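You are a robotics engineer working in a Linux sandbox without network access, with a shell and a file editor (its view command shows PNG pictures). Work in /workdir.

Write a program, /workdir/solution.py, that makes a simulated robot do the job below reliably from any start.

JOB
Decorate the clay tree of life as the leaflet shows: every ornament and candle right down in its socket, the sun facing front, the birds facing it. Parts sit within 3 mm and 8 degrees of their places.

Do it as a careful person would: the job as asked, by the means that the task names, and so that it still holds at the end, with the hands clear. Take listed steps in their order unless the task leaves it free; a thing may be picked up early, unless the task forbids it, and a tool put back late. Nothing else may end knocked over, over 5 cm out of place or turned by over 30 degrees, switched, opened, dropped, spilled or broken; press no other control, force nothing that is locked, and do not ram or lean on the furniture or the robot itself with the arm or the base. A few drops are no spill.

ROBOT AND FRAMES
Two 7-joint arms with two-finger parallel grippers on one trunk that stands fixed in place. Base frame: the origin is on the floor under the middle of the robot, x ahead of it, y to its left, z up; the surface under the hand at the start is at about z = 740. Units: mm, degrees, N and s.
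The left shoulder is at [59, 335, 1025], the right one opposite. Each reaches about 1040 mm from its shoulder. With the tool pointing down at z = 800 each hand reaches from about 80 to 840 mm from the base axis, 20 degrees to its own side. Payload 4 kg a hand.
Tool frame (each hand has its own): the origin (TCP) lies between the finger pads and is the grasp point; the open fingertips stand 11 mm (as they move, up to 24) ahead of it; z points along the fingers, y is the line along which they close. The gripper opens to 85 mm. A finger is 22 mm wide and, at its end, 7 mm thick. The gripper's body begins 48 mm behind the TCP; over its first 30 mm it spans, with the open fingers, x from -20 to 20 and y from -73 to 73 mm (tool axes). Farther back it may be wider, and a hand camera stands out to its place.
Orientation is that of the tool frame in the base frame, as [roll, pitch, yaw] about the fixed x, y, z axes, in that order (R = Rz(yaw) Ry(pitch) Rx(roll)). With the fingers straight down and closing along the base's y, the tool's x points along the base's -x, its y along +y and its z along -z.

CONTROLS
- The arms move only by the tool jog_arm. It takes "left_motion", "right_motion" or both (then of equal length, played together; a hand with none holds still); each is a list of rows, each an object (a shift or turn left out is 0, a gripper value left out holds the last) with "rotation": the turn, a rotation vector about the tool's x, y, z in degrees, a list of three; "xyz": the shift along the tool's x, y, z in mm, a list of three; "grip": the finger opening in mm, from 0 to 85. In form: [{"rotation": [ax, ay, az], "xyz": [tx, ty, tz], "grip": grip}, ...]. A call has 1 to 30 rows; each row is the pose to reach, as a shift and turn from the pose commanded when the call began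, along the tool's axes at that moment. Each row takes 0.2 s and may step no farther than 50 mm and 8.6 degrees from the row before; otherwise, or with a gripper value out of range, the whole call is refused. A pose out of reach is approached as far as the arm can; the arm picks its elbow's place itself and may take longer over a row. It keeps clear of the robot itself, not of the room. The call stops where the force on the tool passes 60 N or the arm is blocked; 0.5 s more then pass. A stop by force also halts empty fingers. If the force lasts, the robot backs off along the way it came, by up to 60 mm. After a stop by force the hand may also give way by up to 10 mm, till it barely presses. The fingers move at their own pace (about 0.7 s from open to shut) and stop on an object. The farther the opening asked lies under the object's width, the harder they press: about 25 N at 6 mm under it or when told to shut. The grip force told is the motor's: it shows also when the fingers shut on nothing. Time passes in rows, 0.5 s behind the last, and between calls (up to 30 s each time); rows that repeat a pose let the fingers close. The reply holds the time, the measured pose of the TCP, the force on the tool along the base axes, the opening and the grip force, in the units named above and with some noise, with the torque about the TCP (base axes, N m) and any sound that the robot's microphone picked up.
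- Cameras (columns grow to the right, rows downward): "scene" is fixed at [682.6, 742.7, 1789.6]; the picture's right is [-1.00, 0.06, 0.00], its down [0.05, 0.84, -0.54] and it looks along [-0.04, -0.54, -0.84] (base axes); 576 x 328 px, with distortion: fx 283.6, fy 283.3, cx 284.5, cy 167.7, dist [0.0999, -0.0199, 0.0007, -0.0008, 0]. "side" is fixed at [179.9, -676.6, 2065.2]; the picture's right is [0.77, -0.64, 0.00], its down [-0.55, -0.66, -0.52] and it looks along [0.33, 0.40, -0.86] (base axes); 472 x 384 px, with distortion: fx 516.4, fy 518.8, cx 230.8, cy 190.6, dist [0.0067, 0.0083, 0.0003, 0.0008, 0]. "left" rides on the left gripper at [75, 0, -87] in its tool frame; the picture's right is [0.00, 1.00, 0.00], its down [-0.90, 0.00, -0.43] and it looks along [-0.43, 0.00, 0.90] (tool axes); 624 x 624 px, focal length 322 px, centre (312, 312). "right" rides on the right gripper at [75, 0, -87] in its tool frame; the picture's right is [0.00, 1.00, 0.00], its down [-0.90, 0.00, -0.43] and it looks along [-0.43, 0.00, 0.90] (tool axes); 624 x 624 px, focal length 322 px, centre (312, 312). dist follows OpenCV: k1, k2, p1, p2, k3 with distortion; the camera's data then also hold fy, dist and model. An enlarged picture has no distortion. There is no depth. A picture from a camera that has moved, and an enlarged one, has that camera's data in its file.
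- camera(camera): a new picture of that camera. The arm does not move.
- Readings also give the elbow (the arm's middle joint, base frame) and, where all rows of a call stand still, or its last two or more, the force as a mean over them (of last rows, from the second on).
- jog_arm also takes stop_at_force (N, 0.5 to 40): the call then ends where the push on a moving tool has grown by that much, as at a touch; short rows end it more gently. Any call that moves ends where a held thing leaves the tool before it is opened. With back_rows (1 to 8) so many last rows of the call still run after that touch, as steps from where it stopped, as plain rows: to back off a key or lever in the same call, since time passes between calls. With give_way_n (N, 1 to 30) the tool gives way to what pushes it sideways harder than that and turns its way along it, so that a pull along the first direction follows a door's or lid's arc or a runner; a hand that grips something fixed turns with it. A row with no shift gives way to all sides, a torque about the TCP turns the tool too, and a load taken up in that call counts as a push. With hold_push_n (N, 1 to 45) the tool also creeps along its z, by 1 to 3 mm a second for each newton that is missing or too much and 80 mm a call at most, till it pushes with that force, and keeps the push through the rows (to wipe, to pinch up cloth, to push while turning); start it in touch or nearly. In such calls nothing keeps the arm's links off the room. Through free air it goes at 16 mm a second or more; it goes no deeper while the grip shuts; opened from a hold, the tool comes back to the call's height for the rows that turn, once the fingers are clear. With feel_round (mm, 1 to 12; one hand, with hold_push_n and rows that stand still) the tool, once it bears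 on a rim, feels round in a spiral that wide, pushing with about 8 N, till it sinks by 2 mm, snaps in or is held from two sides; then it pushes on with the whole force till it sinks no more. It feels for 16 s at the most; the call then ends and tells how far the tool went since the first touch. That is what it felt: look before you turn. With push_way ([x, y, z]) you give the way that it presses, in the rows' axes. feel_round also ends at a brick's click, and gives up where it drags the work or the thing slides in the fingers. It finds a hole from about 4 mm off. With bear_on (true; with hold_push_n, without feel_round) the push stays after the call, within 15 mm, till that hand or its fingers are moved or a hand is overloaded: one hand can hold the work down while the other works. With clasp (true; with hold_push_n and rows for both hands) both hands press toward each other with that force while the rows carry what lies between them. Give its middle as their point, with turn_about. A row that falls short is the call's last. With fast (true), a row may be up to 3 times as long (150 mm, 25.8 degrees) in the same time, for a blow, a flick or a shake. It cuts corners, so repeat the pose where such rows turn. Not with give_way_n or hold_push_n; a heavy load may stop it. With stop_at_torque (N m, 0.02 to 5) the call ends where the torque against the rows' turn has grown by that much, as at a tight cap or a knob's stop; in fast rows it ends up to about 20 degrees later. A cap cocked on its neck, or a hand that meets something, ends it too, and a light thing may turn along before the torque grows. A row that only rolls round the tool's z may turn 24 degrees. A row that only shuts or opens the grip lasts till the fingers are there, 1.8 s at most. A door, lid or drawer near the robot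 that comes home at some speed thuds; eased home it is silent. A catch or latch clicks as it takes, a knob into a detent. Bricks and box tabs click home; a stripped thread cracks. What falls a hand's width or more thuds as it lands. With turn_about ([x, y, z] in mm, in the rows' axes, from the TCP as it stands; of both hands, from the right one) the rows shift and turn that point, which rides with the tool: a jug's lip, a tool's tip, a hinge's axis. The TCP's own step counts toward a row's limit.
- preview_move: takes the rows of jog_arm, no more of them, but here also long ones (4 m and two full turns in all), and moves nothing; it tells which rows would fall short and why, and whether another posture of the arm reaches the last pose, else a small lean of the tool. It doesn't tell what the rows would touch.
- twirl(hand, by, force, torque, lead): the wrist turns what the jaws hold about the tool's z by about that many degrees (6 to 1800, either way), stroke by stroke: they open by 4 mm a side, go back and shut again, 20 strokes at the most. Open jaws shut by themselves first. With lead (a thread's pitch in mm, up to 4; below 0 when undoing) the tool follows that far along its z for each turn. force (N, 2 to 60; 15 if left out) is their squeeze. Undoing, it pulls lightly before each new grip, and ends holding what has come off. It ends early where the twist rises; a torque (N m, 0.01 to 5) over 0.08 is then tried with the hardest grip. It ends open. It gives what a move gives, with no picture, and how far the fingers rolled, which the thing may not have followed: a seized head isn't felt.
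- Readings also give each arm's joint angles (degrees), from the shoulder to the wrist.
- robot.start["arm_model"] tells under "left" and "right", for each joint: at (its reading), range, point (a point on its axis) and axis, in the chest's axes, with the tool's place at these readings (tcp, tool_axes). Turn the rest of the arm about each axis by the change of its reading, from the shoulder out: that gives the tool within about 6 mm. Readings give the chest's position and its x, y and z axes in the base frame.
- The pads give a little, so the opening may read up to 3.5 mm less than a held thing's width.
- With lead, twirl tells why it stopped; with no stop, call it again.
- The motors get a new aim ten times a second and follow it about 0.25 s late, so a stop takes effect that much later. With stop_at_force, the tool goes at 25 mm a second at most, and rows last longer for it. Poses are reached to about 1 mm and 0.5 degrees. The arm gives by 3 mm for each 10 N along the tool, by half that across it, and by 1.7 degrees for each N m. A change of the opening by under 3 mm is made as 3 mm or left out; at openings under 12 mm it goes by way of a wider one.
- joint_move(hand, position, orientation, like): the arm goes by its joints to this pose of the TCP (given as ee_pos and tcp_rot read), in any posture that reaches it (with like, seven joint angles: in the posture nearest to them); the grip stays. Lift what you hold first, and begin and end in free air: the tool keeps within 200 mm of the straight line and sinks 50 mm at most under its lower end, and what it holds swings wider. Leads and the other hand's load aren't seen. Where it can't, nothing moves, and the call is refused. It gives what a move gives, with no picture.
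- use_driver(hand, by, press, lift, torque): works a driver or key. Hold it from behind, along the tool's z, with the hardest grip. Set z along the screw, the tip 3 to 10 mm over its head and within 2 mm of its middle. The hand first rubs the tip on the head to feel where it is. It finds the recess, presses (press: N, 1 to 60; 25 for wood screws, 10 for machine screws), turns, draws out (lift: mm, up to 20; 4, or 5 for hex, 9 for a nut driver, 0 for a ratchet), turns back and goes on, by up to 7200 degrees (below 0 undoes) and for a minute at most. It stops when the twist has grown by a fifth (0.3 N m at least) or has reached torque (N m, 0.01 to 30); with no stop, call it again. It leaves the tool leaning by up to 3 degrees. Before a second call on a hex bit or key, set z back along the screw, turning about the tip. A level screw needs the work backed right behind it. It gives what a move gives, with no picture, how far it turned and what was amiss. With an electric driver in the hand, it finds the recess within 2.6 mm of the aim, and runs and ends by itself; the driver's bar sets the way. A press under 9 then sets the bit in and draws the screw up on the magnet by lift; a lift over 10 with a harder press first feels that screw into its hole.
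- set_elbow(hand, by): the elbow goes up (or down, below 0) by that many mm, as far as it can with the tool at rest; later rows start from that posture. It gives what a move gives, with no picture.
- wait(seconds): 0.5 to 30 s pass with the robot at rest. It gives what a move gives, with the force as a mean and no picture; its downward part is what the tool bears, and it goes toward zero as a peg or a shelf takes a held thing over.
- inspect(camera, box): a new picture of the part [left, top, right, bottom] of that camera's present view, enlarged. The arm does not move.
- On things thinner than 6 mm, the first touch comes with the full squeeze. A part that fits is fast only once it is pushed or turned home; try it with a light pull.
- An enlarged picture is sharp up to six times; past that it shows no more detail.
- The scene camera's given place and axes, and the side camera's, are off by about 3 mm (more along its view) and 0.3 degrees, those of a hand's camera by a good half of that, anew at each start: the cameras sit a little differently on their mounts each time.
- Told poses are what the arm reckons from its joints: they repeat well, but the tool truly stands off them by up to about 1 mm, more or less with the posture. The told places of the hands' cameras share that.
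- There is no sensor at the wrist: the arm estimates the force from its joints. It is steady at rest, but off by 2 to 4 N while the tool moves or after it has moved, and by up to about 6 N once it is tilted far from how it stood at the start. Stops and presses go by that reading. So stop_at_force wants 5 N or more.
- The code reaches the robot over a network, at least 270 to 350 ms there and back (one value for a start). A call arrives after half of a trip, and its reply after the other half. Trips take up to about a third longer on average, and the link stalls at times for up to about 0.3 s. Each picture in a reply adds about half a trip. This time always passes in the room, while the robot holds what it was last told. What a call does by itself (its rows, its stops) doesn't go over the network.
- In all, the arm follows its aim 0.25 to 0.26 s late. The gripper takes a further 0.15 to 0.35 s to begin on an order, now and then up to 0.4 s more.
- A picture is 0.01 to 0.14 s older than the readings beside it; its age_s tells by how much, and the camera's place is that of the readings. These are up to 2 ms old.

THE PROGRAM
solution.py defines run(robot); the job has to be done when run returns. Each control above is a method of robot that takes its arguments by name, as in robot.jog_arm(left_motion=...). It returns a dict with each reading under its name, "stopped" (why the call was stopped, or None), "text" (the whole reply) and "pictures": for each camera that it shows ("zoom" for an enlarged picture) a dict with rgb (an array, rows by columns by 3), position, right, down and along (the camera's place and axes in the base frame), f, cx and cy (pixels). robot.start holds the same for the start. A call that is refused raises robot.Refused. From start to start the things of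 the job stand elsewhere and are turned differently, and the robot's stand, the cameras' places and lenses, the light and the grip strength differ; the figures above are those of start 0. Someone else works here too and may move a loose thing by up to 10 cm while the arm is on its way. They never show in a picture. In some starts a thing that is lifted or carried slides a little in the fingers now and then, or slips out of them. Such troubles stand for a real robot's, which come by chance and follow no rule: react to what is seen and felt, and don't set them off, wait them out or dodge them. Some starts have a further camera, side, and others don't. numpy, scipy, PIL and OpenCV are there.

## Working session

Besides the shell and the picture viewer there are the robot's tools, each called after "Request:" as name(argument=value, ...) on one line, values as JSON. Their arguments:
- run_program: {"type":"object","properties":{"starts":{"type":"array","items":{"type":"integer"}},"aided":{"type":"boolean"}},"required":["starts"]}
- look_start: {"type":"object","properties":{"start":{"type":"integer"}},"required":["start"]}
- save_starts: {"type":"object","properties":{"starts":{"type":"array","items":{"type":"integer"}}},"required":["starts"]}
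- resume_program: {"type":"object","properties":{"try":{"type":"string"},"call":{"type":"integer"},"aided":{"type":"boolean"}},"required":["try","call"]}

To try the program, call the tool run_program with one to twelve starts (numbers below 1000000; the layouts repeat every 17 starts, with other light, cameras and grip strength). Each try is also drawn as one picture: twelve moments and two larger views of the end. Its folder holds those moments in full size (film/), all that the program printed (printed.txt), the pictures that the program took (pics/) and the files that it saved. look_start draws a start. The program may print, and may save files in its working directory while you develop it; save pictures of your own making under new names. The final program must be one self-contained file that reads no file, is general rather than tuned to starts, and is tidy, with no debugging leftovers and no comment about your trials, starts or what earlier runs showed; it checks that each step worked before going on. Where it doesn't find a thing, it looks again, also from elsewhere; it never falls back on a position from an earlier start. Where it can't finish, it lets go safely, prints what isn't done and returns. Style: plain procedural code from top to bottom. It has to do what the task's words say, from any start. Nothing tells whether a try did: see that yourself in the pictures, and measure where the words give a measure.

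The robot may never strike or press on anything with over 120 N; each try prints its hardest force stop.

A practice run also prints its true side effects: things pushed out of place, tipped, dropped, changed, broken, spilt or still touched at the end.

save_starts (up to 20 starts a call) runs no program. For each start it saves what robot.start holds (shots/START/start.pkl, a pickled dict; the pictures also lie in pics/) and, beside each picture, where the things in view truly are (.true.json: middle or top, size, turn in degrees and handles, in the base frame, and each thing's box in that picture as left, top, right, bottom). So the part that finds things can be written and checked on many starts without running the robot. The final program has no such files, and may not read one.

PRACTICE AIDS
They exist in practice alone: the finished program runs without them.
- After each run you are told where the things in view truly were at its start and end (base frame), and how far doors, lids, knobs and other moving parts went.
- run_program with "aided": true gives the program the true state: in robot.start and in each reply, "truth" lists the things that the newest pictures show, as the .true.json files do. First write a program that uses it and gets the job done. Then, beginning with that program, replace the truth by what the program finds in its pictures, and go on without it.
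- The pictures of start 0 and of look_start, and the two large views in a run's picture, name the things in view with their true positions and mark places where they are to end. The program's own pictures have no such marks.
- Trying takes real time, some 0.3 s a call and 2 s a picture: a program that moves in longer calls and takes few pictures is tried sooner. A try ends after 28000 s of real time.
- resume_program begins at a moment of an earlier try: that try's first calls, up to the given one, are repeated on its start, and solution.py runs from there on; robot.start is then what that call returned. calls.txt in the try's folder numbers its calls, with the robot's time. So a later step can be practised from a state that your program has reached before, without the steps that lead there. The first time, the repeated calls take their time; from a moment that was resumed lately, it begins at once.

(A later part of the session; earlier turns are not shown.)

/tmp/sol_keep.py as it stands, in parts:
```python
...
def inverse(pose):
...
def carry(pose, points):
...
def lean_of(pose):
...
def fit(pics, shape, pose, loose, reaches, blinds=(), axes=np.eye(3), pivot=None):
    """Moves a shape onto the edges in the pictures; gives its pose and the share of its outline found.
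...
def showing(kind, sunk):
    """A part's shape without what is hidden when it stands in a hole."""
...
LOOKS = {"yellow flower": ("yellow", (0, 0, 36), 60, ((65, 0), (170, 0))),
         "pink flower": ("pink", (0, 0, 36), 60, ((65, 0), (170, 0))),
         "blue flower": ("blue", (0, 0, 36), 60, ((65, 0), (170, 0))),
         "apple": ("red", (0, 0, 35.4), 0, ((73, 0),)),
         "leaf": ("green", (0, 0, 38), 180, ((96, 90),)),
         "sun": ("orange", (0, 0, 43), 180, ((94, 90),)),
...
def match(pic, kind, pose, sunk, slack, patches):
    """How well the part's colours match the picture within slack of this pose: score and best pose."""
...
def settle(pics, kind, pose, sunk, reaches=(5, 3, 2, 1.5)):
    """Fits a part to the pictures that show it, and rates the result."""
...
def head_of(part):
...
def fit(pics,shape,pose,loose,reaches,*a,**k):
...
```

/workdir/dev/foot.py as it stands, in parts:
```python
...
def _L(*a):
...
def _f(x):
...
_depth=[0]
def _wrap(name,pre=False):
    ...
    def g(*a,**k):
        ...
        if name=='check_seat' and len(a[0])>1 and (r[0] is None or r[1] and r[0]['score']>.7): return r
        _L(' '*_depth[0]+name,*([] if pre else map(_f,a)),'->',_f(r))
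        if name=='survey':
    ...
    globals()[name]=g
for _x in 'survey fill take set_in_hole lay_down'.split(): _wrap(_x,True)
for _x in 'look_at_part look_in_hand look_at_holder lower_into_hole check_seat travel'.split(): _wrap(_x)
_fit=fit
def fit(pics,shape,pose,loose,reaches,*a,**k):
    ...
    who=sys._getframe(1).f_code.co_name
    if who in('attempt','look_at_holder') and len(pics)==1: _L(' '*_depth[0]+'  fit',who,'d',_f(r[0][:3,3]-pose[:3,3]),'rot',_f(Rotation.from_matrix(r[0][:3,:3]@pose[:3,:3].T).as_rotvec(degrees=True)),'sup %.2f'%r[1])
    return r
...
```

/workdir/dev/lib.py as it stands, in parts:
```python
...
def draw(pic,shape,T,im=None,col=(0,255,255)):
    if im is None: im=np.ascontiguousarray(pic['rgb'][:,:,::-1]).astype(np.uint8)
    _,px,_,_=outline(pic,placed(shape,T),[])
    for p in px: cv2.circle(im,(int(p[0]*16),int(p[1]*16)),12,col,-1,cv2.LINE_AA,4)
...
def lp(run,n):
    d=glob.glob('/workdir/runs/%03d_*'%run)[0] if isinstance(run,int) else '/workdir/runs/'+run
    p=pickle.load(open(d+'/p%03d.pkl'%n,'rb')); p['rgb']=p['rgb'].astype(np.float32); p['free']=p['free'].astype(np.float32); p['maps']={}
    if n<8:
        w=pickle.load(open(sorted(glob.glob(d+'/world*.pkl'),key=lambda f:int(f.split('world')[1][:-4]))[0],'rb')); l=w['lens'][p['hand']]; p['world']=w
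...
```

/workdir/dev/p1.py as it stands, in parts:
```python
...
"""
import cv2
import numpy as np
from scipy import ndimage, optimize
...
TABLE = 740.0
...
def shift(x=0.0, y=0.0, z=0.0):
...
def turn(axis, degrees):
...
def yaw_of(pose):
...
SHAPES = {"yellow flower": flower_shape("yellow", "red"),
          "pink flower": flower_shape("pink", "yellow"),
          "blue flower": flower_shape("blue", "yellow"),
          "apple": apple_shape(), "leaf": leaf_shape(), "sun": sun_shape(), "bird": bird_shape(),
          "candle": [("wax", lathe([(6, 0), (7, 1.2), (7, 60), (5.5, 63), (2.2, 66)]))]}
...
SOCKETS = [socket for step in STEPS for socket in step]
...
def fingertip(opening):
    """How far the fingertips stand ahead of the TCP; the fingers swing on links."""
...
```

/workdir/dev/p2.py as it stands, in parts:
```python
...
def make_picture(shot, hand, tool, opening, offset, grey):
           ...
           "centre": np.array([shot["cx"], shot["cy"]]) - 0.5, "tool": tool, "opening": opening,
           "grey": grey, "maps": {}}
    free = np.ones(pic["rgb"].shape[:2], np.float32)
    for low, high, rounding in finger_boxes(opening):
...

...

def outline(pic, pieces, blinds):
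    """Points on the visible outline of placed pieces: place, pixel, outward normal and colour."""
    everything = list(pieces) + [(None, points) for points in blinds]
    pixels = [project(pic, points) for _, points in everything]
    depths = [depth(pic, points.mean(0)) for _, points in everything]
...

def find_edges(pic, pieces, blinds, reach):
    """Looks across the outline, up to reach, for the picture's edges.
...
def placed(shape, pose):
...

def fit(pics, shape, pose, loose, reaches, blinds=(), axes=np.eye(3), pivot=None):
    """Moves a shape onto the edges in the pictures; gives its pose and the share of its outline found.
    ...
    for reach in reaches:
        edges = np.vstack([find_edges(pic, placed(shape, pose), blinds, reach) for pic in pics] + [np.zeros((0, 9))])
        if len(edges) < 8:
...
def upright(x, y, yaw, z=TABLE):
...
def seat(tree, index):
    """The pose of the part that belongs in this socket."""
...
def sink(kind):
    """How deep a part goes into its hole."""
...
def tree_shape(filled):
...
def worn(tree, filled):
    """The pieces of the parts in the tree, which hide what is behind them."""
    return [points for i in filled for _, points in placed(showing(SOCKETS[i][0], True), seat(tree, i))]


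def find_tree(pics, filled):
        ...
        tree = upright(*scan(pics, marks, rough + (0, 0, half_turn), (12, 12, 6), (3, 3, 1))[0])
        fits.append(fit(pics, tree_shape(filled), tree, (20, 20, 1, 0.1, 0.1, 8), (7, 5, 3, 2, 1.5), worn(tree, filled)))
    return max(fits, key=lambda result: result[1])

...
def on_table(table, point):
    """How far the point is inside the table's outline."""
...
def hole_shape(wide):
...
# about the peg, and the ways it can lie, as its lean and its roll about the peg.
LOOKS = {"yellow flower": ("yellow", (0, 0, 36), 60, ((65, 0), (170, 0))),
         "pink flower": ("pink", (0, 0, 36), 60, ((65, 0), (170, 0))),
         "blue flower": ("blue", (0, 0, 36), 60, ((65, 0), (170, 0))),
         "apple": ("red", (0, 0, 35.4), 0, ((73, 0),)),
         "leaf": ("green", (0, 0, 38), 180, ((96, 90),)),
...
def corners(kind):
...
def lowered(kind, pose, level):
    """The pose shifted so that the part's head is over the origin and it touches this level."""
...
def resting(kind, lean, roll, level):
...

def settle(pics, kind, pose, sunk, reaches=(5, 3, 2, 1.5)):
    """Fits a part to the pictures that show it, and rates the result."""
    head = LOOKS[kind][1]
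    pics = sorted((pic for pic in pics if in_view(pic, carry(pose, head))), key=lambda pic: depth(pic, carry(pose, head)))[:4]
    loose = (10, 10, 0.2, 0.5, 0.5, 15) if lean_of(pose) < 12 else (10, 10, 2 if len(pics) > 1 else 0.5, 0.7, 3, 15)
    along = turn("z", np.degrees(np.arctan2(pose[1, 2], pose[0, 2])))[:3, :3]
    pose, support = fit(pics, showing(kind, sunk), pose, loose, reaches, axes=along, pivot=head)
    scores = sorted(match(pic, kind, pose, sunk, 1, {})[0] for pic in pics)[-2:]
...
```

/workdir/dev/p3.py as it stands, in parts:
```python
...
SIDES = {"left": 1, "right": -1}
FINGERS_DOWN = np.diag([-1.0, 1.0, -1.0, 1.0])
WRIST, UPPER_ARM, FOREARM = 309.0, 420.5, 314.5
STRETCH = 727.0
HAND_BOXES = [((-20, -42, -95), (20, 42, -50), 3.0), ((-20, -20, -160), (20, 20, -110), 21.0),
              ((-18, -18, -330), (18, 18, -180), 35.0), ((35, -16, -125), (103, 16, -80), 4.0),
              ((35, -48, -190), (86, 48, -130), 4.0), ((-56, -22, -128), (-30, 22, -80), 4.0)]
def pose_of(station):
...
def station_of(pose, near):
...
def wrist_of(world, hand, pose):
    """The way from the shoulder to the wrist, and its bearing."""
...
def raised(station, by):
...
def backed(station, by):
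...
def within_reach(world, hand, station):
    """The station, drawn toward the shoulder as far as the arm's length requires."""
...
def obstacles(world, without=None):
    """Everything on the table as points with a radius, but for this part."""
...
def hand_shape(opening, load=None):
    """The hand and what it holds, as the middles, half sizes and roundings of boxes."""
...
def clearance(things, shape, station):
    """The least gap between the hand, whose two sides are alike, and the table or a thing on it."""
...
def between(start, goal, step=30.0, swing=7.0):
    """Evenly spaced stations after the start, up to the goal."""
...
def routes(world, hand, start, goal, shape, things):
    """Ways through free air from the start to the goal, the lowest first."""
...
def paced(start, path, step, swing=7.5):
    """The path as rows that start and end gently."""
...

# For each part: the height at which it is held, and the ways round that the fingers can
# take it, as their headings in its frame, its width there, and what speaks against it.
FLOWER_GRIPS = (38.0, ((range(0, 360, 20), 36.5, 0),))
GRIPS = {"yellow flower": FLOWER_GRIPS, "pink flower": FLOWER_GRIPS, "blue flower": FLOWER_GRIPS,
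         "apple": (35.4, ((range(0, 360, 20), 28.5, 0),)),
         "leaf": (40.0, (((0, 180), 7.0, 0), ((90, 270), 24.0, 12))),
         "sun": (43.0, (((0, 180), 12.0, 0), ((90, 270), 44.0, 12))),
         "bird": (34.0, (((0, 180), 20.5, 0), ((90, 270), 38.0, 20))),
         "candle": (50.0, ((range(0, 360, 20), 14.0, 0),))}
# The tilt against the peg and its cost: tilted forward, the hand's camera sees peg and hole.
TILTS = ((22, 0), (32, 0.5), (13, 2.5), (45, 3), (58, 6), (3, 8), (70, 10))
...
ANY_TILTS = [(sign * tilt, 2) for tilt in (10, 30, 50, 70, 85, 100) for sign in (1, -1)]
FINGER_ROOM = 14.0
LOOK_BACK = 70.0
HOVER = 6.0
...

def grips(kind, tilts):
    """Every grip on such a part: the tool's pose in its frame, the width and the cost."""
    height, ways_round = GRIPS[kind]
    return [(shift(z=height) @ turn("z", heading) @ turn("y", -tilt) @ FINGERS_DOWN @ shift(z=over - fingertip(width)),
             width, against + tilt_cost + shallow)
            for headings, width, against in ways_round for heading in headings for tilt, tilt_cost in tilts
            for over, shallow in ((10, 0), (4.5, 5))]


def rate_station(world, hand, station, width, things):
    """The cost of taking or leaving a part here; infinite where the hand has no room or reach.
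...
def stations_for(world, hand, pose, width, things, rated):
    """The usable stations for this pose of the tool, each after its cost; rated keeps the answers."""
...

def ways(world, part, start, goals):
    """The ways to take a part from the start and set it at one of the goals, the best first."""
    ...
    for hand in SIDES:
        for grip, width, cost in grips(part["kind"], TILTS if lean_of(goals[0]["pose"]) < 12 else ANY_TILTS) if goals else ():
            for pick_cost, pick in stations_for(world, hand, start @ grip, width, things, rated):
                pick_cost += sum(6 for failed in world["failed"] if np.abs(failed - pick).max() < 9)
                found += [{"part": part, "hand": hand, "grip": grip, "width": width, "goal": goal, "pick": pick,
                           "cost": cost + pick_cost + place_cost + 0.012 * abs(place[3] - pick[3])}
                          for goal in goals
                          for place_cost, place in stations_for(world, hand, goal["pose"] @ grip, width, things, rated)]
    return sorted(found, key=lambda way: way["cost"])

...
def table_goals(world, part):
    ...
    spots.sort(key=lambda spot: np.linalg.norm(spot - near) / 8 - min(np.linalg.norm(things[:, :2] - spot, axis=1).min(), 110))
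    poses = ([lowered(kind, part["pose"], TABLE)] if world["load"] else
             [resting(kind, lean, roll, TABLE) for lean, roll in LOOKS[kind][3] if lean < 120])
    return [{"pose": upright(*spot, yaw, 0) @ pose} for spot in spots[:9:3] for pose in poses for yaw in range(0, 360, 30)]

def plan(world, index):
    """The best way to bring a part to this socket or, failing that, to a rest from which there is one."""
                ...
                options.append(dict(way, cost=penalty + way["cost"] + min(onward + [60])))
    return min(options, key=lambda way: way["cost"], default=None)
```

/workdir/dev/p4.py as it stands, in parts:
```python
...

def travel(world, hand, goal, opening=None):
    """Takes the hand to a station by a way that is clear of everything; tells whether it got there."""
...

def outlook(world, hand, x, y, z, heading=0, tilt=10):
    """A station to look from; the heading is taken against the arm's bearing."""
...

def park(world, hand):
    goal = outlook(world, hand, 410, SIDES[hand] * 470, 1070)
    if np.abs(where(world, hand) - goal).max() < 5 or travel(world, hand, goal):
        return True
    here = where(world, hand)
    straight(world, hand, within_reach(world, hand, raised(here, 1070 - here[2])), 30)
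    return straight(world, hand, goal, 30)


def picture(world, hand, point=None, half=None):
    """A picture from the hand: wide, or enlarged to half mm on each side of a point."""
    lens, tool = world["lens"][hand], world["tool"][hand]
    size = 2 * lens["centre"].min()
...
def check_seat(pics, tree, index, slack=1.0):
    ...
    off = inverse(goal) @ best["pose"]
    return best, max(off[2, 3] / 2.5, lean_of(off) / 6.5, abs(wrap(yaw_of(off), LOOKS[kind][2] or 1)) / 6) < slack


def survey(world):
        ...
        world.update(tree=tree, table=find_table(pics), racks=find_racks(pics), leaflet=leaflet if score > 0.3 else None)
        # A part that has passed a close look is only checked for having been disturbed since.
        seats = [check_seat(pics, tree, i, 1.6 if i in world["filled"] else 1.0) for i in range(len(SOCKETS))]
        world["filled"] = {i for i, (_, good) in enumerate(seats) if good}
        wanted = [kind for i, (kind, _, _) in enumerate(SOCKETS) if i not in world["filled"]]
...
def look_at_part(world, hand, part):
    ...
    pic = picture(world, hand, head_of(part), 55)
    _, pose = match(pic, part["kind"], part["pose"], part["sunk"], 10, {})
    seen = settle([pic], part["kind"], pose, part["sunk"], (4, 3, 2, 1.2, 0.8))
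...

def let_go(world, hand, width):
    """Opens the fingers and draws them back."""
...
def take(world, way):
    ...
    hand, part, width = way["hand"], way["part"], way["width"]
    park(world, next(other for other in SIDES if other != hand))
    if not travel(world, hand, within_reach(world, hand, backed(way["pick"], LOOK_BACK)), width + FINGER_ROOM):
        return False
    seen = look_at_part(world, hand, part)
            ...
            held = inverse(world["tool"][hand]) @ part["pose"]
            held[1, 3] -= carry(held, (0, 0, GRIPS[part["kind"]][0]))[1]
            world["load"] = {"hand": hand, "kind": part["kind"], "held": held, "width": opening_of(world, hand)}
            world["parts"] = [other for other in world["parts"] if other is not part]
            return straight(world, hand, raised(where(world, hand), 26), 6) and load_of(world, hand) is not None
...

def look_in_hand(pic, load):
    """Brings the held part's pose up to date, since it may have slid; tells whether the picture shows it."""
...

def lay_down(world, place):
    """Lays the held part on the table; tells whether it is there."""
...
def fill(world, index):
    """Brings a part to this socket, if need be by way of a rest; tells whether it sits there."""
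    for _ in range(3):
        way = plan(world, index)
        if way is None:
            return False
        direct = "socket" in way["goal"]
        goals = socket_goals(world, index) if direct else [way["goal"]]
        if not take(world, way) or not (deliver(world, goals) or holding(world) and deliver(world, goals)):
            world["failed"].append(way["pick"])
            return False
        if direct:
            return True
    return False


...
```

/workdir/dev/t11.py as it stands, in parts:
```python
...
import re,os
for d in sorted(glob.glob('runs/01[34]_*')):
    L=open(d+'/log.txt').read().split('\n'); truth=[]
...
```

View /workdir/dev/a.png

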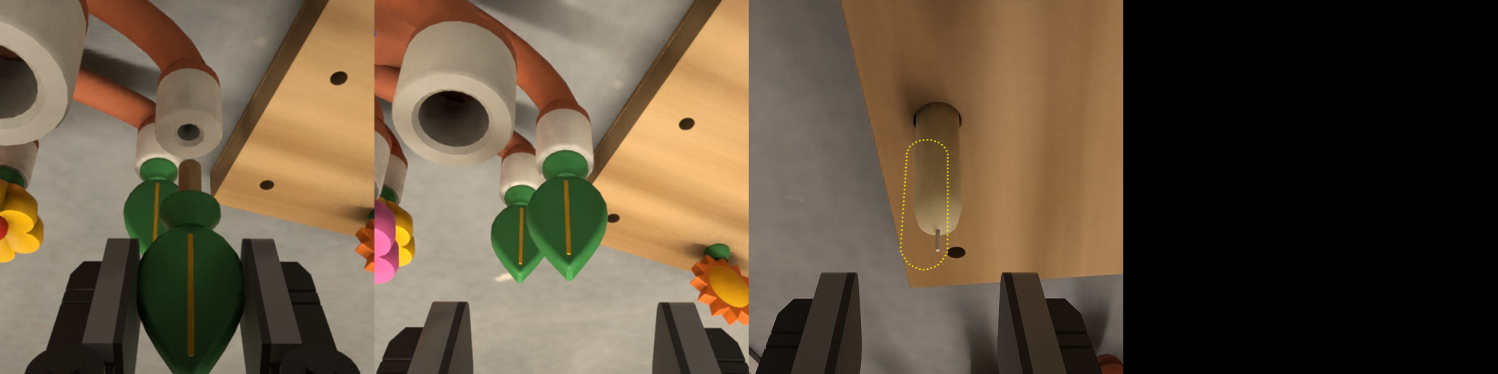

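```bash
cd /workdir && cat > dev/t12.py <<'EOF'
# depth from a single close picture: height error with a loose prior, by kind and by run
from lib import *
import re,collections
R=collections.defaultdict(list); H=collections.defaultdict(list)
for d in sorted(glob.glob('runs/01[34]_*')):
    run=d[5:]; row=[]
    for f in sorted(glob.glob(d+'/p*.pkl'))[8:85]:
        n=int(f[-7:-4]); p=lp(run,n); w=p['world']
        if w['load'] or p['opening']>70: continue
        c=[q for q in w['parts'] if np.linalg.norm(carry(inverse(p['tool']),head_of(q))-(0,0,72))<15 and lean_of(q['pose'])<10]
        if not c: continue
        q=c[0]; _,pose=match(p,q['kind'],q['pose'],q['sunk'],10,{}); s=settle([p],q['kind'],pose,q['sunk'],(4,3,2,1.2,.8))
        if s['support']<.7: continue
        P,sup=fit([p],showing(q['kind'],q['sunk']),s['pose'],(10,10,10,.5,.5,15),(2,1.5,1,.8,.6),pivot=LOOKS[q['kind']][1])
        dz=P[2,3]-q['pose'][2,3]; R[q['kind'].split()[-1]].append(dz); H[run+p['hand'][0]].append(dz)
for k,v in R.items(): print(k,len(v),'%.2f +- %.2f'%(np.mean(v),np.std(v)))
print(' '.join('%s %.1f+-%.1f'%(k[4:].replace('start',''),np.mean(v),np.std(v)) for k,v in H.items()))
EOF
time python3 dev/t12.py
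```

```text
leaf 33 -0.59 +- 1.07
flower 63 0.09 +- 0.86
apple 22 -1.04 +- 1.05
candle 9 -0.52 +- 0.63
bird 10 0.43 +- 1.03
sun 5 0.26 +- 0.51
0l 0.1+-0.4 0r 0.5+-0.6 3l 0.1+-0.5 3r 1.5+-0.4 5l -0.9+-0.3 5r -0.3+-0.7 7r 0.3+-0.3 7l -0.4+-0.6 1l -0.6+-0.7 1r -0.7+-0.4 13l 0.1+-0.5 13r -0.4+-0.2 2l -0.5+-0.3 2r 0.3+-0.6 4l 0.0+-0.4 4r -0.1+-0.4 5l -1.1+-0.3 5r -0.9+-0.5 6l -0.4+-0.3 6r -0.1+-0.3 8r 1.3+-0.7 8l 0.2+-0.7 9l -1.6+-0.4 9r -2.1+-2.0
real	0m17.543s
user	0m14.540s
sys	0m1.797s
```

```bash
cd /workdir && rm -rf dev_bak2 && cp -r dev dev_bak2 && python3 - <<'EOF'
import re
def sub(f,pairs):
    s=open(f).read()
    for a,b in pairs:
        assert s.count(a)==1,(f,s.count(a),a)
        s=s.replace(a,b)
    open(f,'w').write(s)

sub('dev/p2.py',[
('''"grey": grey, "maps": {}}
    free''','''"grey": grey, "maps": {}, "blinds": []}
    free'''),
('''def outline(pic, pieces, blinds):
    """Points on the visible outline of placed pieces: place, pixel, outward normal and colour."""
    everything = list(pieces) + [(None, points) for points in blinds]
''','''def blinded(pic, pieces):
    """The picture without the places where these pieces hide an outline or blend with it."""
    return dict(pic, blinds=pic["blinds"] + [(None, points) for _, points in pieces])


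def outline(pic, pieces):
    """Points on the visible outline of placed pieces: place, pixel, outward normal and colour."""
    everything = pieces + pic["blinds"]
'''),
('def find_edges(pic, pieces, blinds, reach):','def find_edges(pic, pieces, reach):'),
('outline(pic, pieces, blinds)\n','outline(pic, pieces)\n'),
('reaches, blinds=(), axes=','reaches, axes='),
('find_edges(pic, placed(shape, pose), blinds, reach)','find_edges(pic, placed(shape, pose), reach)'),
('''    """The pieces of the parts in the tree, which hide what is behind them."""
    return [points for i in filled for _, points in placed(showing(SOCKETS[i][0], True), seat(tree, i))]
''','''    """The pieces of the parts that sit in the tree."""
    return [piece for i in filled for piece in placed(showing(SOCKETS[i][0], True), seat(tree, i))]
'''),
('''        fits.append(fit(pics, tree_shape(filled), tree, (20, 20, 1, 0.1, 0.1, 8), (7, 5, 3, 2, 1.5), worn(tree, filled)))
''','''        views = [blinded(pic, worn(tree, filled)) for pic in pics]
        fits.append(fit(views, tree_shape(filled), tree, (20, 20, 1, 0.1, 0.1, 8), (7, 5, 3, 2, 1.5)))
'''),
('''LOOKS = {"yellow flower": ("yellow", (0, 0, 36), 60, ((65, 0), (170, 0))),
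         "pink flower": ("pink", (0, 0, 36), 60, ((65, 0), (170, 0))),
         "blue flower": ("blue", (0, 0, 36), 60, ((65, 0), (170, 0))),
         "apple": ("red", (0, 0, 35.4), 0, ((73, 0),)),''','''LOOKS = {"yellow flower": ("yellow", (0, 0, 36), 60, ((65, 0), (174, 0))),
         "pink flower": ("pink", (0, 0, 36), 60, ((65, 0), (174, 0))),
         "blue flower": ("blue", (0, 0, 36), 60, ((65, 0), (174, 0))),
         "apple": ("red", (0, 0, 35.4), 0, ((73, 0), (178, 0))),'''),
('''def settle(pics, kind, pose, sunk, reaches=(5, 3, 2, 1.5)):
    """Fits a part to the pictures that show it, and rates the result."""
''','''def settle(pics, kind, pose, sunk, close=False):
    """Fits a part to the pictures that show it, and rates the result; a close picture tells its height, too."""
'''),
('''    loose = (10, 10, 0.2, 0.5, 0.5, 15) if lean_of(pose) < 12 else (10, 10, 2 if len(pics) > 1 else 0.5, 0.7, 3, 15)
''','''    leans, height = ((0.5, 0.5), 0.2) if lean_of(pose) < 12 else ((0.7, 3), 2 if len(pics) > 1 else 0.5)
    loose, reaches = (10, 10, 1.5 if close else height, *leans, 15), (5, 3, 2, 1.5) + (1, 0.8) * close
'''),
])

sub('dev/p3.py',[
('''# For each part: the height at which it is held, and the ways round that the fingers can
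# take it, as their headings in its frame, its width there, and what speaks against it.
FLOWER_GRIPS = (38.0, ((range(0, 360, 20), 36.5, 0),))
GRIPS = {"yellow flower": FLOWER_GRIPS, "pink flower": FLOWER_GRIPS, "blue flower": FLOWER_GRIPS,
         "apple": (35.4, ((range(0, 360, 20), 28.5, 0),)),
         "leaf": (40.0, (((0, 180), 7.0, 0), ((90, 270), 24.0, 12))),
         "sun": (43.0, (((0, 180), 12.0, 0), ((90, 270), 44.0, 12))),
         "bird": (34.0, (((0, 180), 20.5, 0), ((90, 270), 38.0, 20))),
         "candle": (50.0, ((range(0, 360, 20), 14.0, 0),))}
''','''# For each part, the ways that the fingers can take it: the height on the part, their
# headings in its frame, its width there, and what speaks against it.
ALL_ROUND = range(0, 360, 20)
FLOWER_GRIPS = [(38.0, ALL_ROUND, 36.5, 0)]
GRIPS = {"yellow flower": FLOWER_GRIPS, "pink flower": FLOWER_GRIPS, "blue flower": FLOWER_GRIPS,
         "apple": [(35.4, ALL_ROUND, 28.5, 0)],
         "leaf": [(40.0, (0, 180), 7.0, 0), (40.0, (90, 270), 24.0, 12)],
         "sun": [(43.0, (0, 180), 12.0, 0), (43.0, (90, 270), 44.0, 12)],
         "bird": [(34.0, (0, 180), 20.5, 0), (34.0, (90, 270), 38.0, 20)],
         "candle": [(50.0, ALL_ROUND, 14.0, 0)]}
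'''),
('''FINGER_ROOM = 14.0
''','''# How far the fingertips reach past the point where they hold, and its cost.
BITES = ((10, 0), (4.5, 5))
FINGER_ROOM = 14.0
'''),
('''def grips(kind, tilts):
    """Every grip on such a part: the tool's pose in its frame, the width and the cost."""
    height, ways_round = GRIPS[kind]
    return [(shift(z=height) @ turn("z", heading) @ turn("y", -tilt) @ FINGERS_DOWN @ shift(z=over - fingertip(width)),
             width, against + tilt_cost + shallow)
            for headings, width, against in ways_round for heading in headings for tilt, tilt_cost in tilts
            for over, shallow in ((10, 0), (4.5, 5))]
''','''def upside_down(pose):
    return lean_of(pose) > 140


def grips(kind, start, goal):
    """Every grip for moving such a part; one that stands on its head is taken by its peg."""
    holds, tilts, bites = GRIPS[kind], TILTS if lean_of(goal) < 12 else ANY_TILTS, BITES
    if upside_down(start):
        holds, tilts, bites = [(5.0, range(0, 360, 30), 6.0, 0)], [(tilt, 0) for tilt in (-145, -130, 130, 145)], BITES[1:]
    return [{"grip": shift(z=height) @ turn("z", heading) @ turn("y", -tilt) @ FINGERS_DOWN @ shift(z=bite - fingertip(width)),
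             "pivot": (0, 0, height), "width": width, "cost": against + tilt_cost + bite_cost}
            for height, headings, width, against in holds for heading in headings
            for tilt, tilt_cost in tilts for bite, bite_cost in bites]
'''),
('''        for grip, width, cost in grips(part["kind"], TILTS if lean_of(goals[0]["pose"]) < 12 else ANY_TILTS) if goals else ():
            for pick_cost, pick in stations_for(world, hand, start @ grip, width, things, rated):
                pick_cost += sum(6 for failed in world["failed"] if np.abs(failed - pick).max() < 9)
                found += [{"part": part, "hand": hand, "grip": grip, "width": width, "goal": goal, "pick": pick,
                           "cost": cost + pick_cost + place_cost + 0.012 * abs(place[3] - pick[3])}
                          for goal in goals
                          for place_cost, place in stations_for(world, hand, goal["pose"] @ grip, width, things, rated)]
''','''        for hold in grips(part["kind"], start, goals[0]["pose"]) if goals else ():
            grip, width = hold["grip"], hold["width"]
            for pick_cost, pick in stations_for(world, hand, start @ grip, width, things, rated):
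                cost = hold["cost"] + pick_cost + setbacks(world, pick)
                found += [dict(hold, part=part, hand=hand, goal=goal, pick=pick,
                               cost=cost + place_cost + 0.012 * abs(place[3] - pick[3]))
                          for goal in goals
                          for place_cost, place in stations_for(world, hand, goal["pose"] @ grip, width, things, rated)]
'''),
('''def ways(world, part, start, goals):''','''def setbacks(world, station):
    """What speaks against a station from which the hand has already tried in vain."""
    return sum(6 for failed in world["failed"] if np.abs(failed - station).max() < 9)


def ways(world, part, start, goals):'''),
('''    poses = ([lowered(kind, part["pose"], TABLE)] if world["load"] else
             [resting(kind, lean, roll, TABLE) for lean, roll in LOOKS[kind][3] if lean < 120])
''','''    if world["load"]:
        poses = [lowered(kind, part["pose"], TABLE)]
    elif upside_down(part["pose"]):
        poses = [resting(kind, 86, roll, TABLE) for roll in range(0, 360, 30)]
    else:
        poses = [resting(kind, lean, roll, TABLE) for lean, roll in LOOKS[kind][3] if lean < 120]
'''),
('''    return min(options, key=lambda way: way["cost"], default=None)
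''','''    return min(options, key=lambda way: way["cost"], default=None)


def strokes(world, part):
    """Strokes with which a finger pushes a hemmed-in part into the open: cost, hand, first and last station."""
    things, head, found = obstacles(world, part), head_of(part), []
    top = carry(part["pose"], corners(part["kind"]))[:, 2].max()
    for angle in ALL_ROUND:
        along = turn("z", angle)[:3, 0]
        room = sum(min(np.linalg.norm(things[:, :2] - (head + k * along)[:2], axis=1).min(), 60) for k in (20, 45))
        for hand, side, level in product(SIDES, (90, -90), (TABLE + 8, top - 8)):
            pose = upright(*(head - 46 * along)[:2], angle + side, level + fingertip(FINGER_ROOM)) @ FINGERS_DOWN
            for cost, first in stations_for(world, hand, pose, 0, things, {}):
                last = first + np.r_[56 * along, 0, 0, 0]
                if on_table(world["table"], last) > 60 and rate_station(world, hand, last, 0, things) < np.inf:
                    found.append((cost + setbacks(world, first) - room, hand, first, last))
    return sorted(found, key=lambda stroke: stroke[0])
'''),
])
sub('dev/p1.py',[('import cv2\n','from itertools import product\n\nimport cv2\n')])
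s=open('dev/lib.py').read().replace("outline(pic,placed(shape,T),[])","outline(pic,placed(shape,T))").replace("p['maps']={}\n","p['maps']={}; p['blinds']=[]\n"); open('dev/lib.py','w').write(s)
EOF
python3 - <<'EOF'
s=open('/workdir/dev/p4.py').read()
def sub(a,b):
    global s
    assert s.count(a)==1,(s.count(a),a); s=s.replace(a,b)
def block(first,nxt,new):
    global s
    i=s.index(first); j=s.index(nxt,i); s=s[:i]+new+s[j:]

block('def travel(','def outlook(','''def glide(world, hand, goal, opening):
    """Takes the hand to a station by a way that is clear of everything; tells whether it got there."""
    start, load = where(world, hand), load_of(world, hand)
    shape = hand_shape(max(opening or 0, opening_of(world, hand)), load)
    for _, path in zip(range(8), routes(world, hand, start, goal, shape, obstacles(world))):
        # The robot can't preview nearly a full turn in one piece, so a long one is made in two legs.
        leg = path if abs(goal[3] - start[3]) < 240 else [station for station in path if abs(station[3] - start[3]) < 180]
        if in_reach(world, hand, leg):
            return (drive(world, hand, paced(start, leg, 30 if load else 42), opening)
                    and (leg is path or glide(world, hand, goal, opening)))
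    return False


def rearrange(world, hand, goal):
    """Lifts the hand and takes the arm by its joints into its usual posture, high over the goal."""
    lifted, above = (within_reach(world, hand, raised(station, max(ALOFT - station[2], 0))) for station in (where(world, hand), goal))
    straight(world, hand, lifted, 30, stop_at_force=15)
    if world["tool"][hand][2, 3] < ALOFT - 40:
        return
    pose, side = pose_of(above), SIDES[hand]
    bearing = wrist_of(world, hand, pose)[1]
    try:
        note_reply(world, world["robot"].joint_move(
            hand=hand, position=pose[:3, 3].tolist(),
            orientation=Rotation.from_matrix(pose[:3, :3]).as_euler("xyz", degrees=True).tolist(),
            like=[-side * bearing, 15, -15, 85, 0, 70, 180 - side * (above[3] - bearing)]))
    except world["robot"].Refused:
        return


def travel(world, hand, goal, opening=None):
    """Takes the hand to a station, in another posture if the arm is stuck or its wrist has flipped over."""
    load = load_of(world, hand)
    there = glide(world, hand, goal, opening)
    if load and not load_of(world, hand):
        return False
    if there and (load or world["now"][hand + "_joint angles"][5] > 0):
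        return True
    rearrange(world, hand, goal)
    return glide(world, hand, goal, opening)


''')
block('def park(','def picture(','''def park(world, hand):
    goal = outlook(world, hand, 410, SIDES[hand] * 470, 1070)
    return np.abs(where(world, hand) - goal).max() < 5 or travel(world, hand, goal)


def approach(world, hand, station, opening):
    """Brings this hand to a station, with the other one out of its way."""
    return (park(world, next(other for other in SIDES if other != hand))
            and travel(world, hand, within_reach(world, hand, station), opening))


''')
sub('''LOOKS[kind][2] or 1)) / 6) < slack
''','''LOOKS[kind][2] or 1)) / 5) < slack


def look_at_socket(world, index):
    """Checks a socket from close by, if possible from the front; gives what check_seat gives, or None."""
    tree, things = world["tree"], obstacles(world)
    head = seat(tree, index) @ shift(z=30)
    views = [(cost + abs(swing) / 10, hand, station) for hand, swing, tilt in product(SIDES, range(-180, 180, 30), (10, 25))
             for pose in [upright(*head[:2, 3], yaw_of(tree) + 90 + swing, head[2, 3]) @ turn("y", -tilt) @ FINGERS_DOWN]
             for cost, station in stations_for(world, hand, pose @ shift(z=-LOOK_BACK), 40, things, {})]
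    for _, hand, station in sorted(views, key=lambda view: view[0])[:2]:
        if approach(world, hand, station, 54):
            pic, filled = picture(world, hand, head[:3, 3], 80), world["filled"] | {index}
            near, _ = fit([blinded(pic, worn(tree, filled))], tree_shape(filled), tree, (2, 2, 1.5, 0.15, 0.15, 0.5),
                          (4, 2.5, 1.5, 1), pivot=SOCKETS[index][1])
            return check_seat([pic], near, index)
    return None
''')
sub('''        # A part that has passed a close look is only checked for having been disturbed since.
        seats = [check_seat(pics, tree, i, 1.6 if i in world["filled"] else 1.0) for i in range(len(SOCKETS))]
''','''        # The wide pictures only tell where something seems to have changed; a close look decides.
        seats = [check_seat(pics, tree, i, 1.8) for i in range(len(SOCKETS))]
        for i, (part, good) in enumerate(seats):
            if not good if i in world["filled"] else part:
                seats[i] = look_at_socket(world, i) or (part, i in world["filled"])
''')
block('''    _, pose = match(pic, part["kind"], part["pose"], part["sunk"], 10, {})''','def let_go(','''    starts = part["pose"], match(pic, part["kind"], part["pose"], part["sunk"], 10, {})[1]
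    seen = max((settle([pic], part["kind"], pose, part["sunk"], True) for pose in starts), key=lambda seen: seen["score"])
    return seen if seen["score"] > 0.55 or seen["support"] > 0.6 else None


''')
sub('''    park(world, next(other for other in SIDES if other != hand))
    if not travel(world, hand, within_reach(world, hand, backed(way["pick"], LOOK_BACK)), width + FINGER_ROOM):
''','''    if not approach(world, hand, backed(way["pick"], LOOK_BACK), width + FINGER_ROOM):
''')
sub('''carry(held, (0, 0, GRIPS[part["kind"]][0]))[1]
            world["load"] = {"hand": hand, "kind": part["kind"], "held": held, "width": opening_of(world, hand)}
''','''carry(held, way["pivot"])[1]
            world["load"] = {"hand": hand, "kind": part["kind"], "held": held, "pivot": way["pivot"], "width": opening_of(world, hand)}
''')
block('def look_in_hand(','def lay_down(','''def nudge(world, part):
    """Pushes a part that leaves no room for the fingers a little way into the open."""
    for _, hand, first, last in strokes(world, part)[:1]:
        world["failed"].append(first)
        if approach(world, hand, raised(first, 50), FINGER_ROOM):
            if straight(world, hand, first, 5, stop_at_force=8):
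                straight(world, hand, last, 4, stop_at_force=10)
                straight(world, hand, (where(world, hand) * 4 + first) / 5, 4)
            straight(world, hand, within_reach(world, hand, raised(where(world, hand), 50)), 10)


def other_pieces(world):
    """The pieces of all parts that are not in a hand."""
    loose = [piece for part in world["parts"] for piece in placed(SHAPES[part["kind"]], part["pose"])]
    return loose + worn(world["tree"], world["filled"])


def look_in_hand(world, pic, sunk=False):
    """Brings the held part's pose up to date, since it may have slid; tells whether the picture shows it."""
    load, tool = world["load"], pic["tool"]
    shape = showing(load["kind"], sunk)
    pic = blinded(pic, [piece for piece in other_pieces(world) if piece[0] in dict(shape)])

    def attempt(start, loose, reaches):
        pose, support = fit([pic], shape, tool @ start, loose, reaches, axes=tool[:3, :3], pivot=load["pivot"])
        return inverse(tool) @ pose, support

    best, support = attempt(load["held"], (1.5, 0.6, 1.2, 1.5, 2, 2), (2.5, 1.5, 1, 0.6))
    if support < 0.8:
        middle = carry(load["held"], load["pivot"])
        for pitch, sag in product((0, -12, 12, -25, 25), (0, 4, 9)):
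            start = shift(*(middle - sag * tool[2, :3])) @ turn("y", pitch) @ shift(*-middle) @ load["held"]
            pose, share = attempt(start, (4, 0.8, 4, 2, 10, 2), (4, 3, 2, 1.2, 0.8, 0.6))
            if share > support + 0.07:
                best, support = pose, share
    if support > 0.45:
        load["held"] = best
    return support > 0.45


def in_hand(world):
    """The held part, where it is now."""
    load = world["load"]
    return {"kind": load["kind"], "pose": world["tool"][load["hand"]] @ load["held"]}


def look_at_holder(world, pics, holder, goal):
    """The pose of the goal's tree or hole as these pictures show it; None if it is not where it was."""
    load, pieces = world["load"], other_pieces(world)
    pics = [blinded(pic, pieces + placed(SHAPES[load["kind"]], pic["tool"] @ load["held"])) for pic in pics]
    if "socket" in goal:
        shape, mouth = tree_shape(world["filled"]), SOCKETS[goal["socket"]][1]
    else:
        shape, mouth = hole_shape(load["kind"] == "candle"), (0, 0, 0)
    holder, support = fit(pics, shape, holder, (2, 2, 1.2, 0.15, 0.15, 0.5), (4, 2.5, 1.5, 1), pivot=mouth)
    return holder if support > 0.45 else None


def lower_into_hole(world, hand, kind):
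    """Feels the peg down into the hole that it hovers over, till it is home or meets something."""
    start = where(world, hand)
    close = raised(start, 2 - HOVER)
    if drive(world, hand, between(start, close, 2.0) + between(close, raised(start, -HOVER - 6), 0.7), stop_at_force=6):
        here = where(world, hand)
        drive(world, hand, between(here, raised(here, start[2] - HOVER - sink(kind) + 1 - here[2]), 1.5), stop_at_force=6)


def set_in_hole(world, goal, place):
    """Carries the held part to a socket or a rack's hole and sets it in; gives the holder's pose, or None."""
    load = world["load"]
    hand, kind = load["hand"], load["kind"]
    holder = world["tree"] if "socket" in goal else goal["hole"]
    in_holder, aim = inverse(holder) @ goal["pose"], np.zeros(3)

    def over(height):
        return station_of(shift(*aim) @ shift(z=sink(kind) + height) @ holder @ in_holder @ inverse(load["held"]), place[3])

    def has_room():
        return clearance(obstacles(world), hand_shape(load["width"] + FINGER_ROOM), over(-sink(kind))) > 0

    def view(height):
        return picture(world, hand, carry(in_hand(world)["pose"], (0, 0, height)), 48)

    if not travel(world, hand, within_reach(world, hand, over(45))):
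        return None
    wide, touch = picture(world, hand), None
    holder = look_at_holder(world, [wide], holder, goal) if look_in_hand(world, wide) else None
    if holder is None or not has_room():
        return None
    for trial in (0, 0, 2, -2):
        if not straight(world, hand, over(HOVER + 6), 10):
            break
        pic = view(8)
        holder = look_at_holder(world, [wide, pic], holder, goal) if look_in_hand(world, pic) else None
        if holder is None:
            break
        if touch is not None:
            # After a miss, the height at which the peg met the rim tells its true distance from the camera.
            sight = in_hand(world)["pose"][:3, 3] - pic["pose"][:3, 3]
            sight /= np.linalg.norm(sight)
            early = (touch @ load["held"] - holder @ in_holder)[2, 3] - sink(kind)
            aim = (trial - np.clip(early / max(-sight[2], 0.3), -4, 4)) * sight
        if not has_room() or not straight(world, hand, over(HOVER), 4):
            break
        lower_into_hole(world, hand, kind)
        if not load_of(world, hand):
            break
        look_in_hand(world, view(30), True)
        touch = world["tool"][hand].copy()
        off = inverse(holder @ in_holder) @ touch @ load["held"]
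        if off[2, 3] < sink(kind) - 7 and lean_of(off) < 10:
            let_go(world, hand, load["width"])
            return holder
        straight(world, hand, raised(where(world, hand), max(sink(kind) - off[2, 3], 0) + 8), 3)
    straight(world, hand, within_reach(world, hand, raised(where(world, hand), 25)), 8)
    return None


''')
sub('''        if way is None:
            return False
''','''        if way is None:
            for part in [part for part in world["parts"] if part["kind"] == SOCKETS[index][0] and not part["sunk"]][:1]:
                nudge(world, part)
            return False
''')
sub('''        if direct:
            return True
    return False
''','''        if "hole" not in way["goal"]:
            return direct
    return False
''')
sub('"""Brings a part to this socket, if need be by way of a rest; tells whether it sits there."""','"""Brings a part to this socket, if need be by way of a rack, or else one step nearer; tells whether it sits there."""')
open('/workdir/dev/p4.py','w').write(s)
p=open('/workdir/dev/p3.py').read().replace('STRETCH = 727.0\n','STRETCH = 727.0\nALOFT = 1100.0\n'); open('/workdir/dev/p3.py','w').write(p)
f=open('/workdir/dev/foot.py').read()
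f=f.replace("'survey fill take set_in_hole lay_down'","'survey fill take set_in_hole lay_down nudge rearrange look_at_socket'").replace("check_seat travel'","check_seat glide'")
f=f.replace("if who in('attempt','look_at_holder') and len(pics)==1","if who in('attempt','look_at_holder','look_at_socket')")
f=f.replace("        _L(' '*_depth[0]+name,*([] if pre else map(_f,a)),'->',_f(r))","        _L(' '*_depth[0]+name,*([] if pre else map(_f,a)),'->',_f(r),*([_f(a[0]['load'])] if name=='look_in_hand' else [_f(np.array(a[0]['now'][a[1]+'_joint angles']))] if name in('glide','rearrange') else []))")
f=f.replace("'look_at_part look_in_hand look_at_holder lower_into_hole check_seat","'look_at_part look_in_hand look_at_holder check_seat")
open('/workdir/dev/foot.py','w').write(f)
EOF
cat > dev/t4.py <<'EOF'
from lib import *
for s in sys.argv[1:]:
    w=pickle.load(open(s,'rb')); w.update(failed=[],load=None)
    print(s,w['tree'][:2,3],round(yaw_of(w['tree']))); out=[]; t0=time.time(); tries=[0]*17
    while (index:=next_socket(w,tries)) is not None:
        kind=SOCKETS[index][0]; tries[index]+=1; y=plan(w,index)
        if y is None:
            out.append(kind+' NONE'); tries[index]=9
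            for p in w['parts']:
                if p['kind']==kind: print([(round(c),h,a,b) for c,h,a,b in strokes(w,p)[:2]])
            continue
        g=y['goal']; w['parts']=[p for p in w['parts'] if p is not y['part']]
        th=lean_of(y['grip']@FINGERS_DOWN)
        if y['cost']>6 or 'socket' not in g: out.append('%s:%s c%.0f t%.0f w%.0f%s'%(kind[:3],y['hand'][0],y['cost'],th,y['width'],'' if 'socket' in g else ' ->rack' if 'hole' in g else ' ->table'+str(y['pick'].round())))
        if 'socket' in g: w['filled'].add(index)
        else: w['parts'].append(dict(kind=kind,pose=g['pose'] if lean_of(g['pose'])<80 else upright(*g['pose'][:2,3],yaw_of(turn('z',np.degrees(np.arctan2(g['pose'][1,2],g['pose'][0,2])))),0)@resting(kind,*LOOKS[kind][3][0],TABLE),sunk='hole' in g))
    print('  ',' | '.join(out),round(time.time()-t0))
EOF
sh dev/build.sh; ls runs/014_start[46]/world*.pkl | tr '\n' ' '; python3 dev/t4.py runs/014_start9/world8.pkl $(ls runs/014_start4/world*.pkl | sort -V | tail -1) $(ls runs/014_start6/world*.pkl | sort -V| tail -1)
```

```text
runs/014_start4/world121.pkl runs/014_start4/world129.pkl runs/014_start4/world57.pkl runs/014_start4/world65.pkl runs/014_start4/world73.pkl runs/014_start4/world8.pkl runs/014_start4/world81.pkl runs/014_start4/world89.pkl runs/014_start6/world134.pkl runs/014_start6/world152.pkl runs/014_start6/world170.pkl runs/014_start6/world188.pkl runs/014_start6/world206.pkl runs/014_start6/world224.pkl runs/014_start6/world242.pkl runs/014_start6/world260.pkl runs/014_start6/world33.pkl runs/014_start6/world41.pkl runs/014_start6/world49.pkl runs/014_start6/world57.pkl runs/014_start6/world65.pkl runs/014_start6/world8.pkl runs/014_start9/world8.pkl [534.7  123.96] -90
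[(-97, 'right', array([ 616.12, -256.5 ,  790.6 , -330.  ,    0.  ,    0.  ]), array([ 644.12, -305.  ,  790.6 , -330.  ,    0.  ,    0.  ])), (-97, 'right', array([ 616.12, -256.5 ,  790.6 , -150.  ,    0.  ,    0.  ]), array([ 644.12, -305.  ,  790.6 , -150.  ,    0.  ,    0.  ]))]
   blu:r c8 t22 w36 | blue flower NONE 22
runs/014_start4/world129.pkl [636.4   -0.83] -144
   pin:l c41 t130 w6 ->table[752. 458. 792. 254. -50.   0.] 4
runs/014_start6/world260.pkl [687.73  -6.18] -90
   yel:r c42 t130 w6 ->table[ 536. -152.  790. -295.   50.    1.] | sun NONE 7
```

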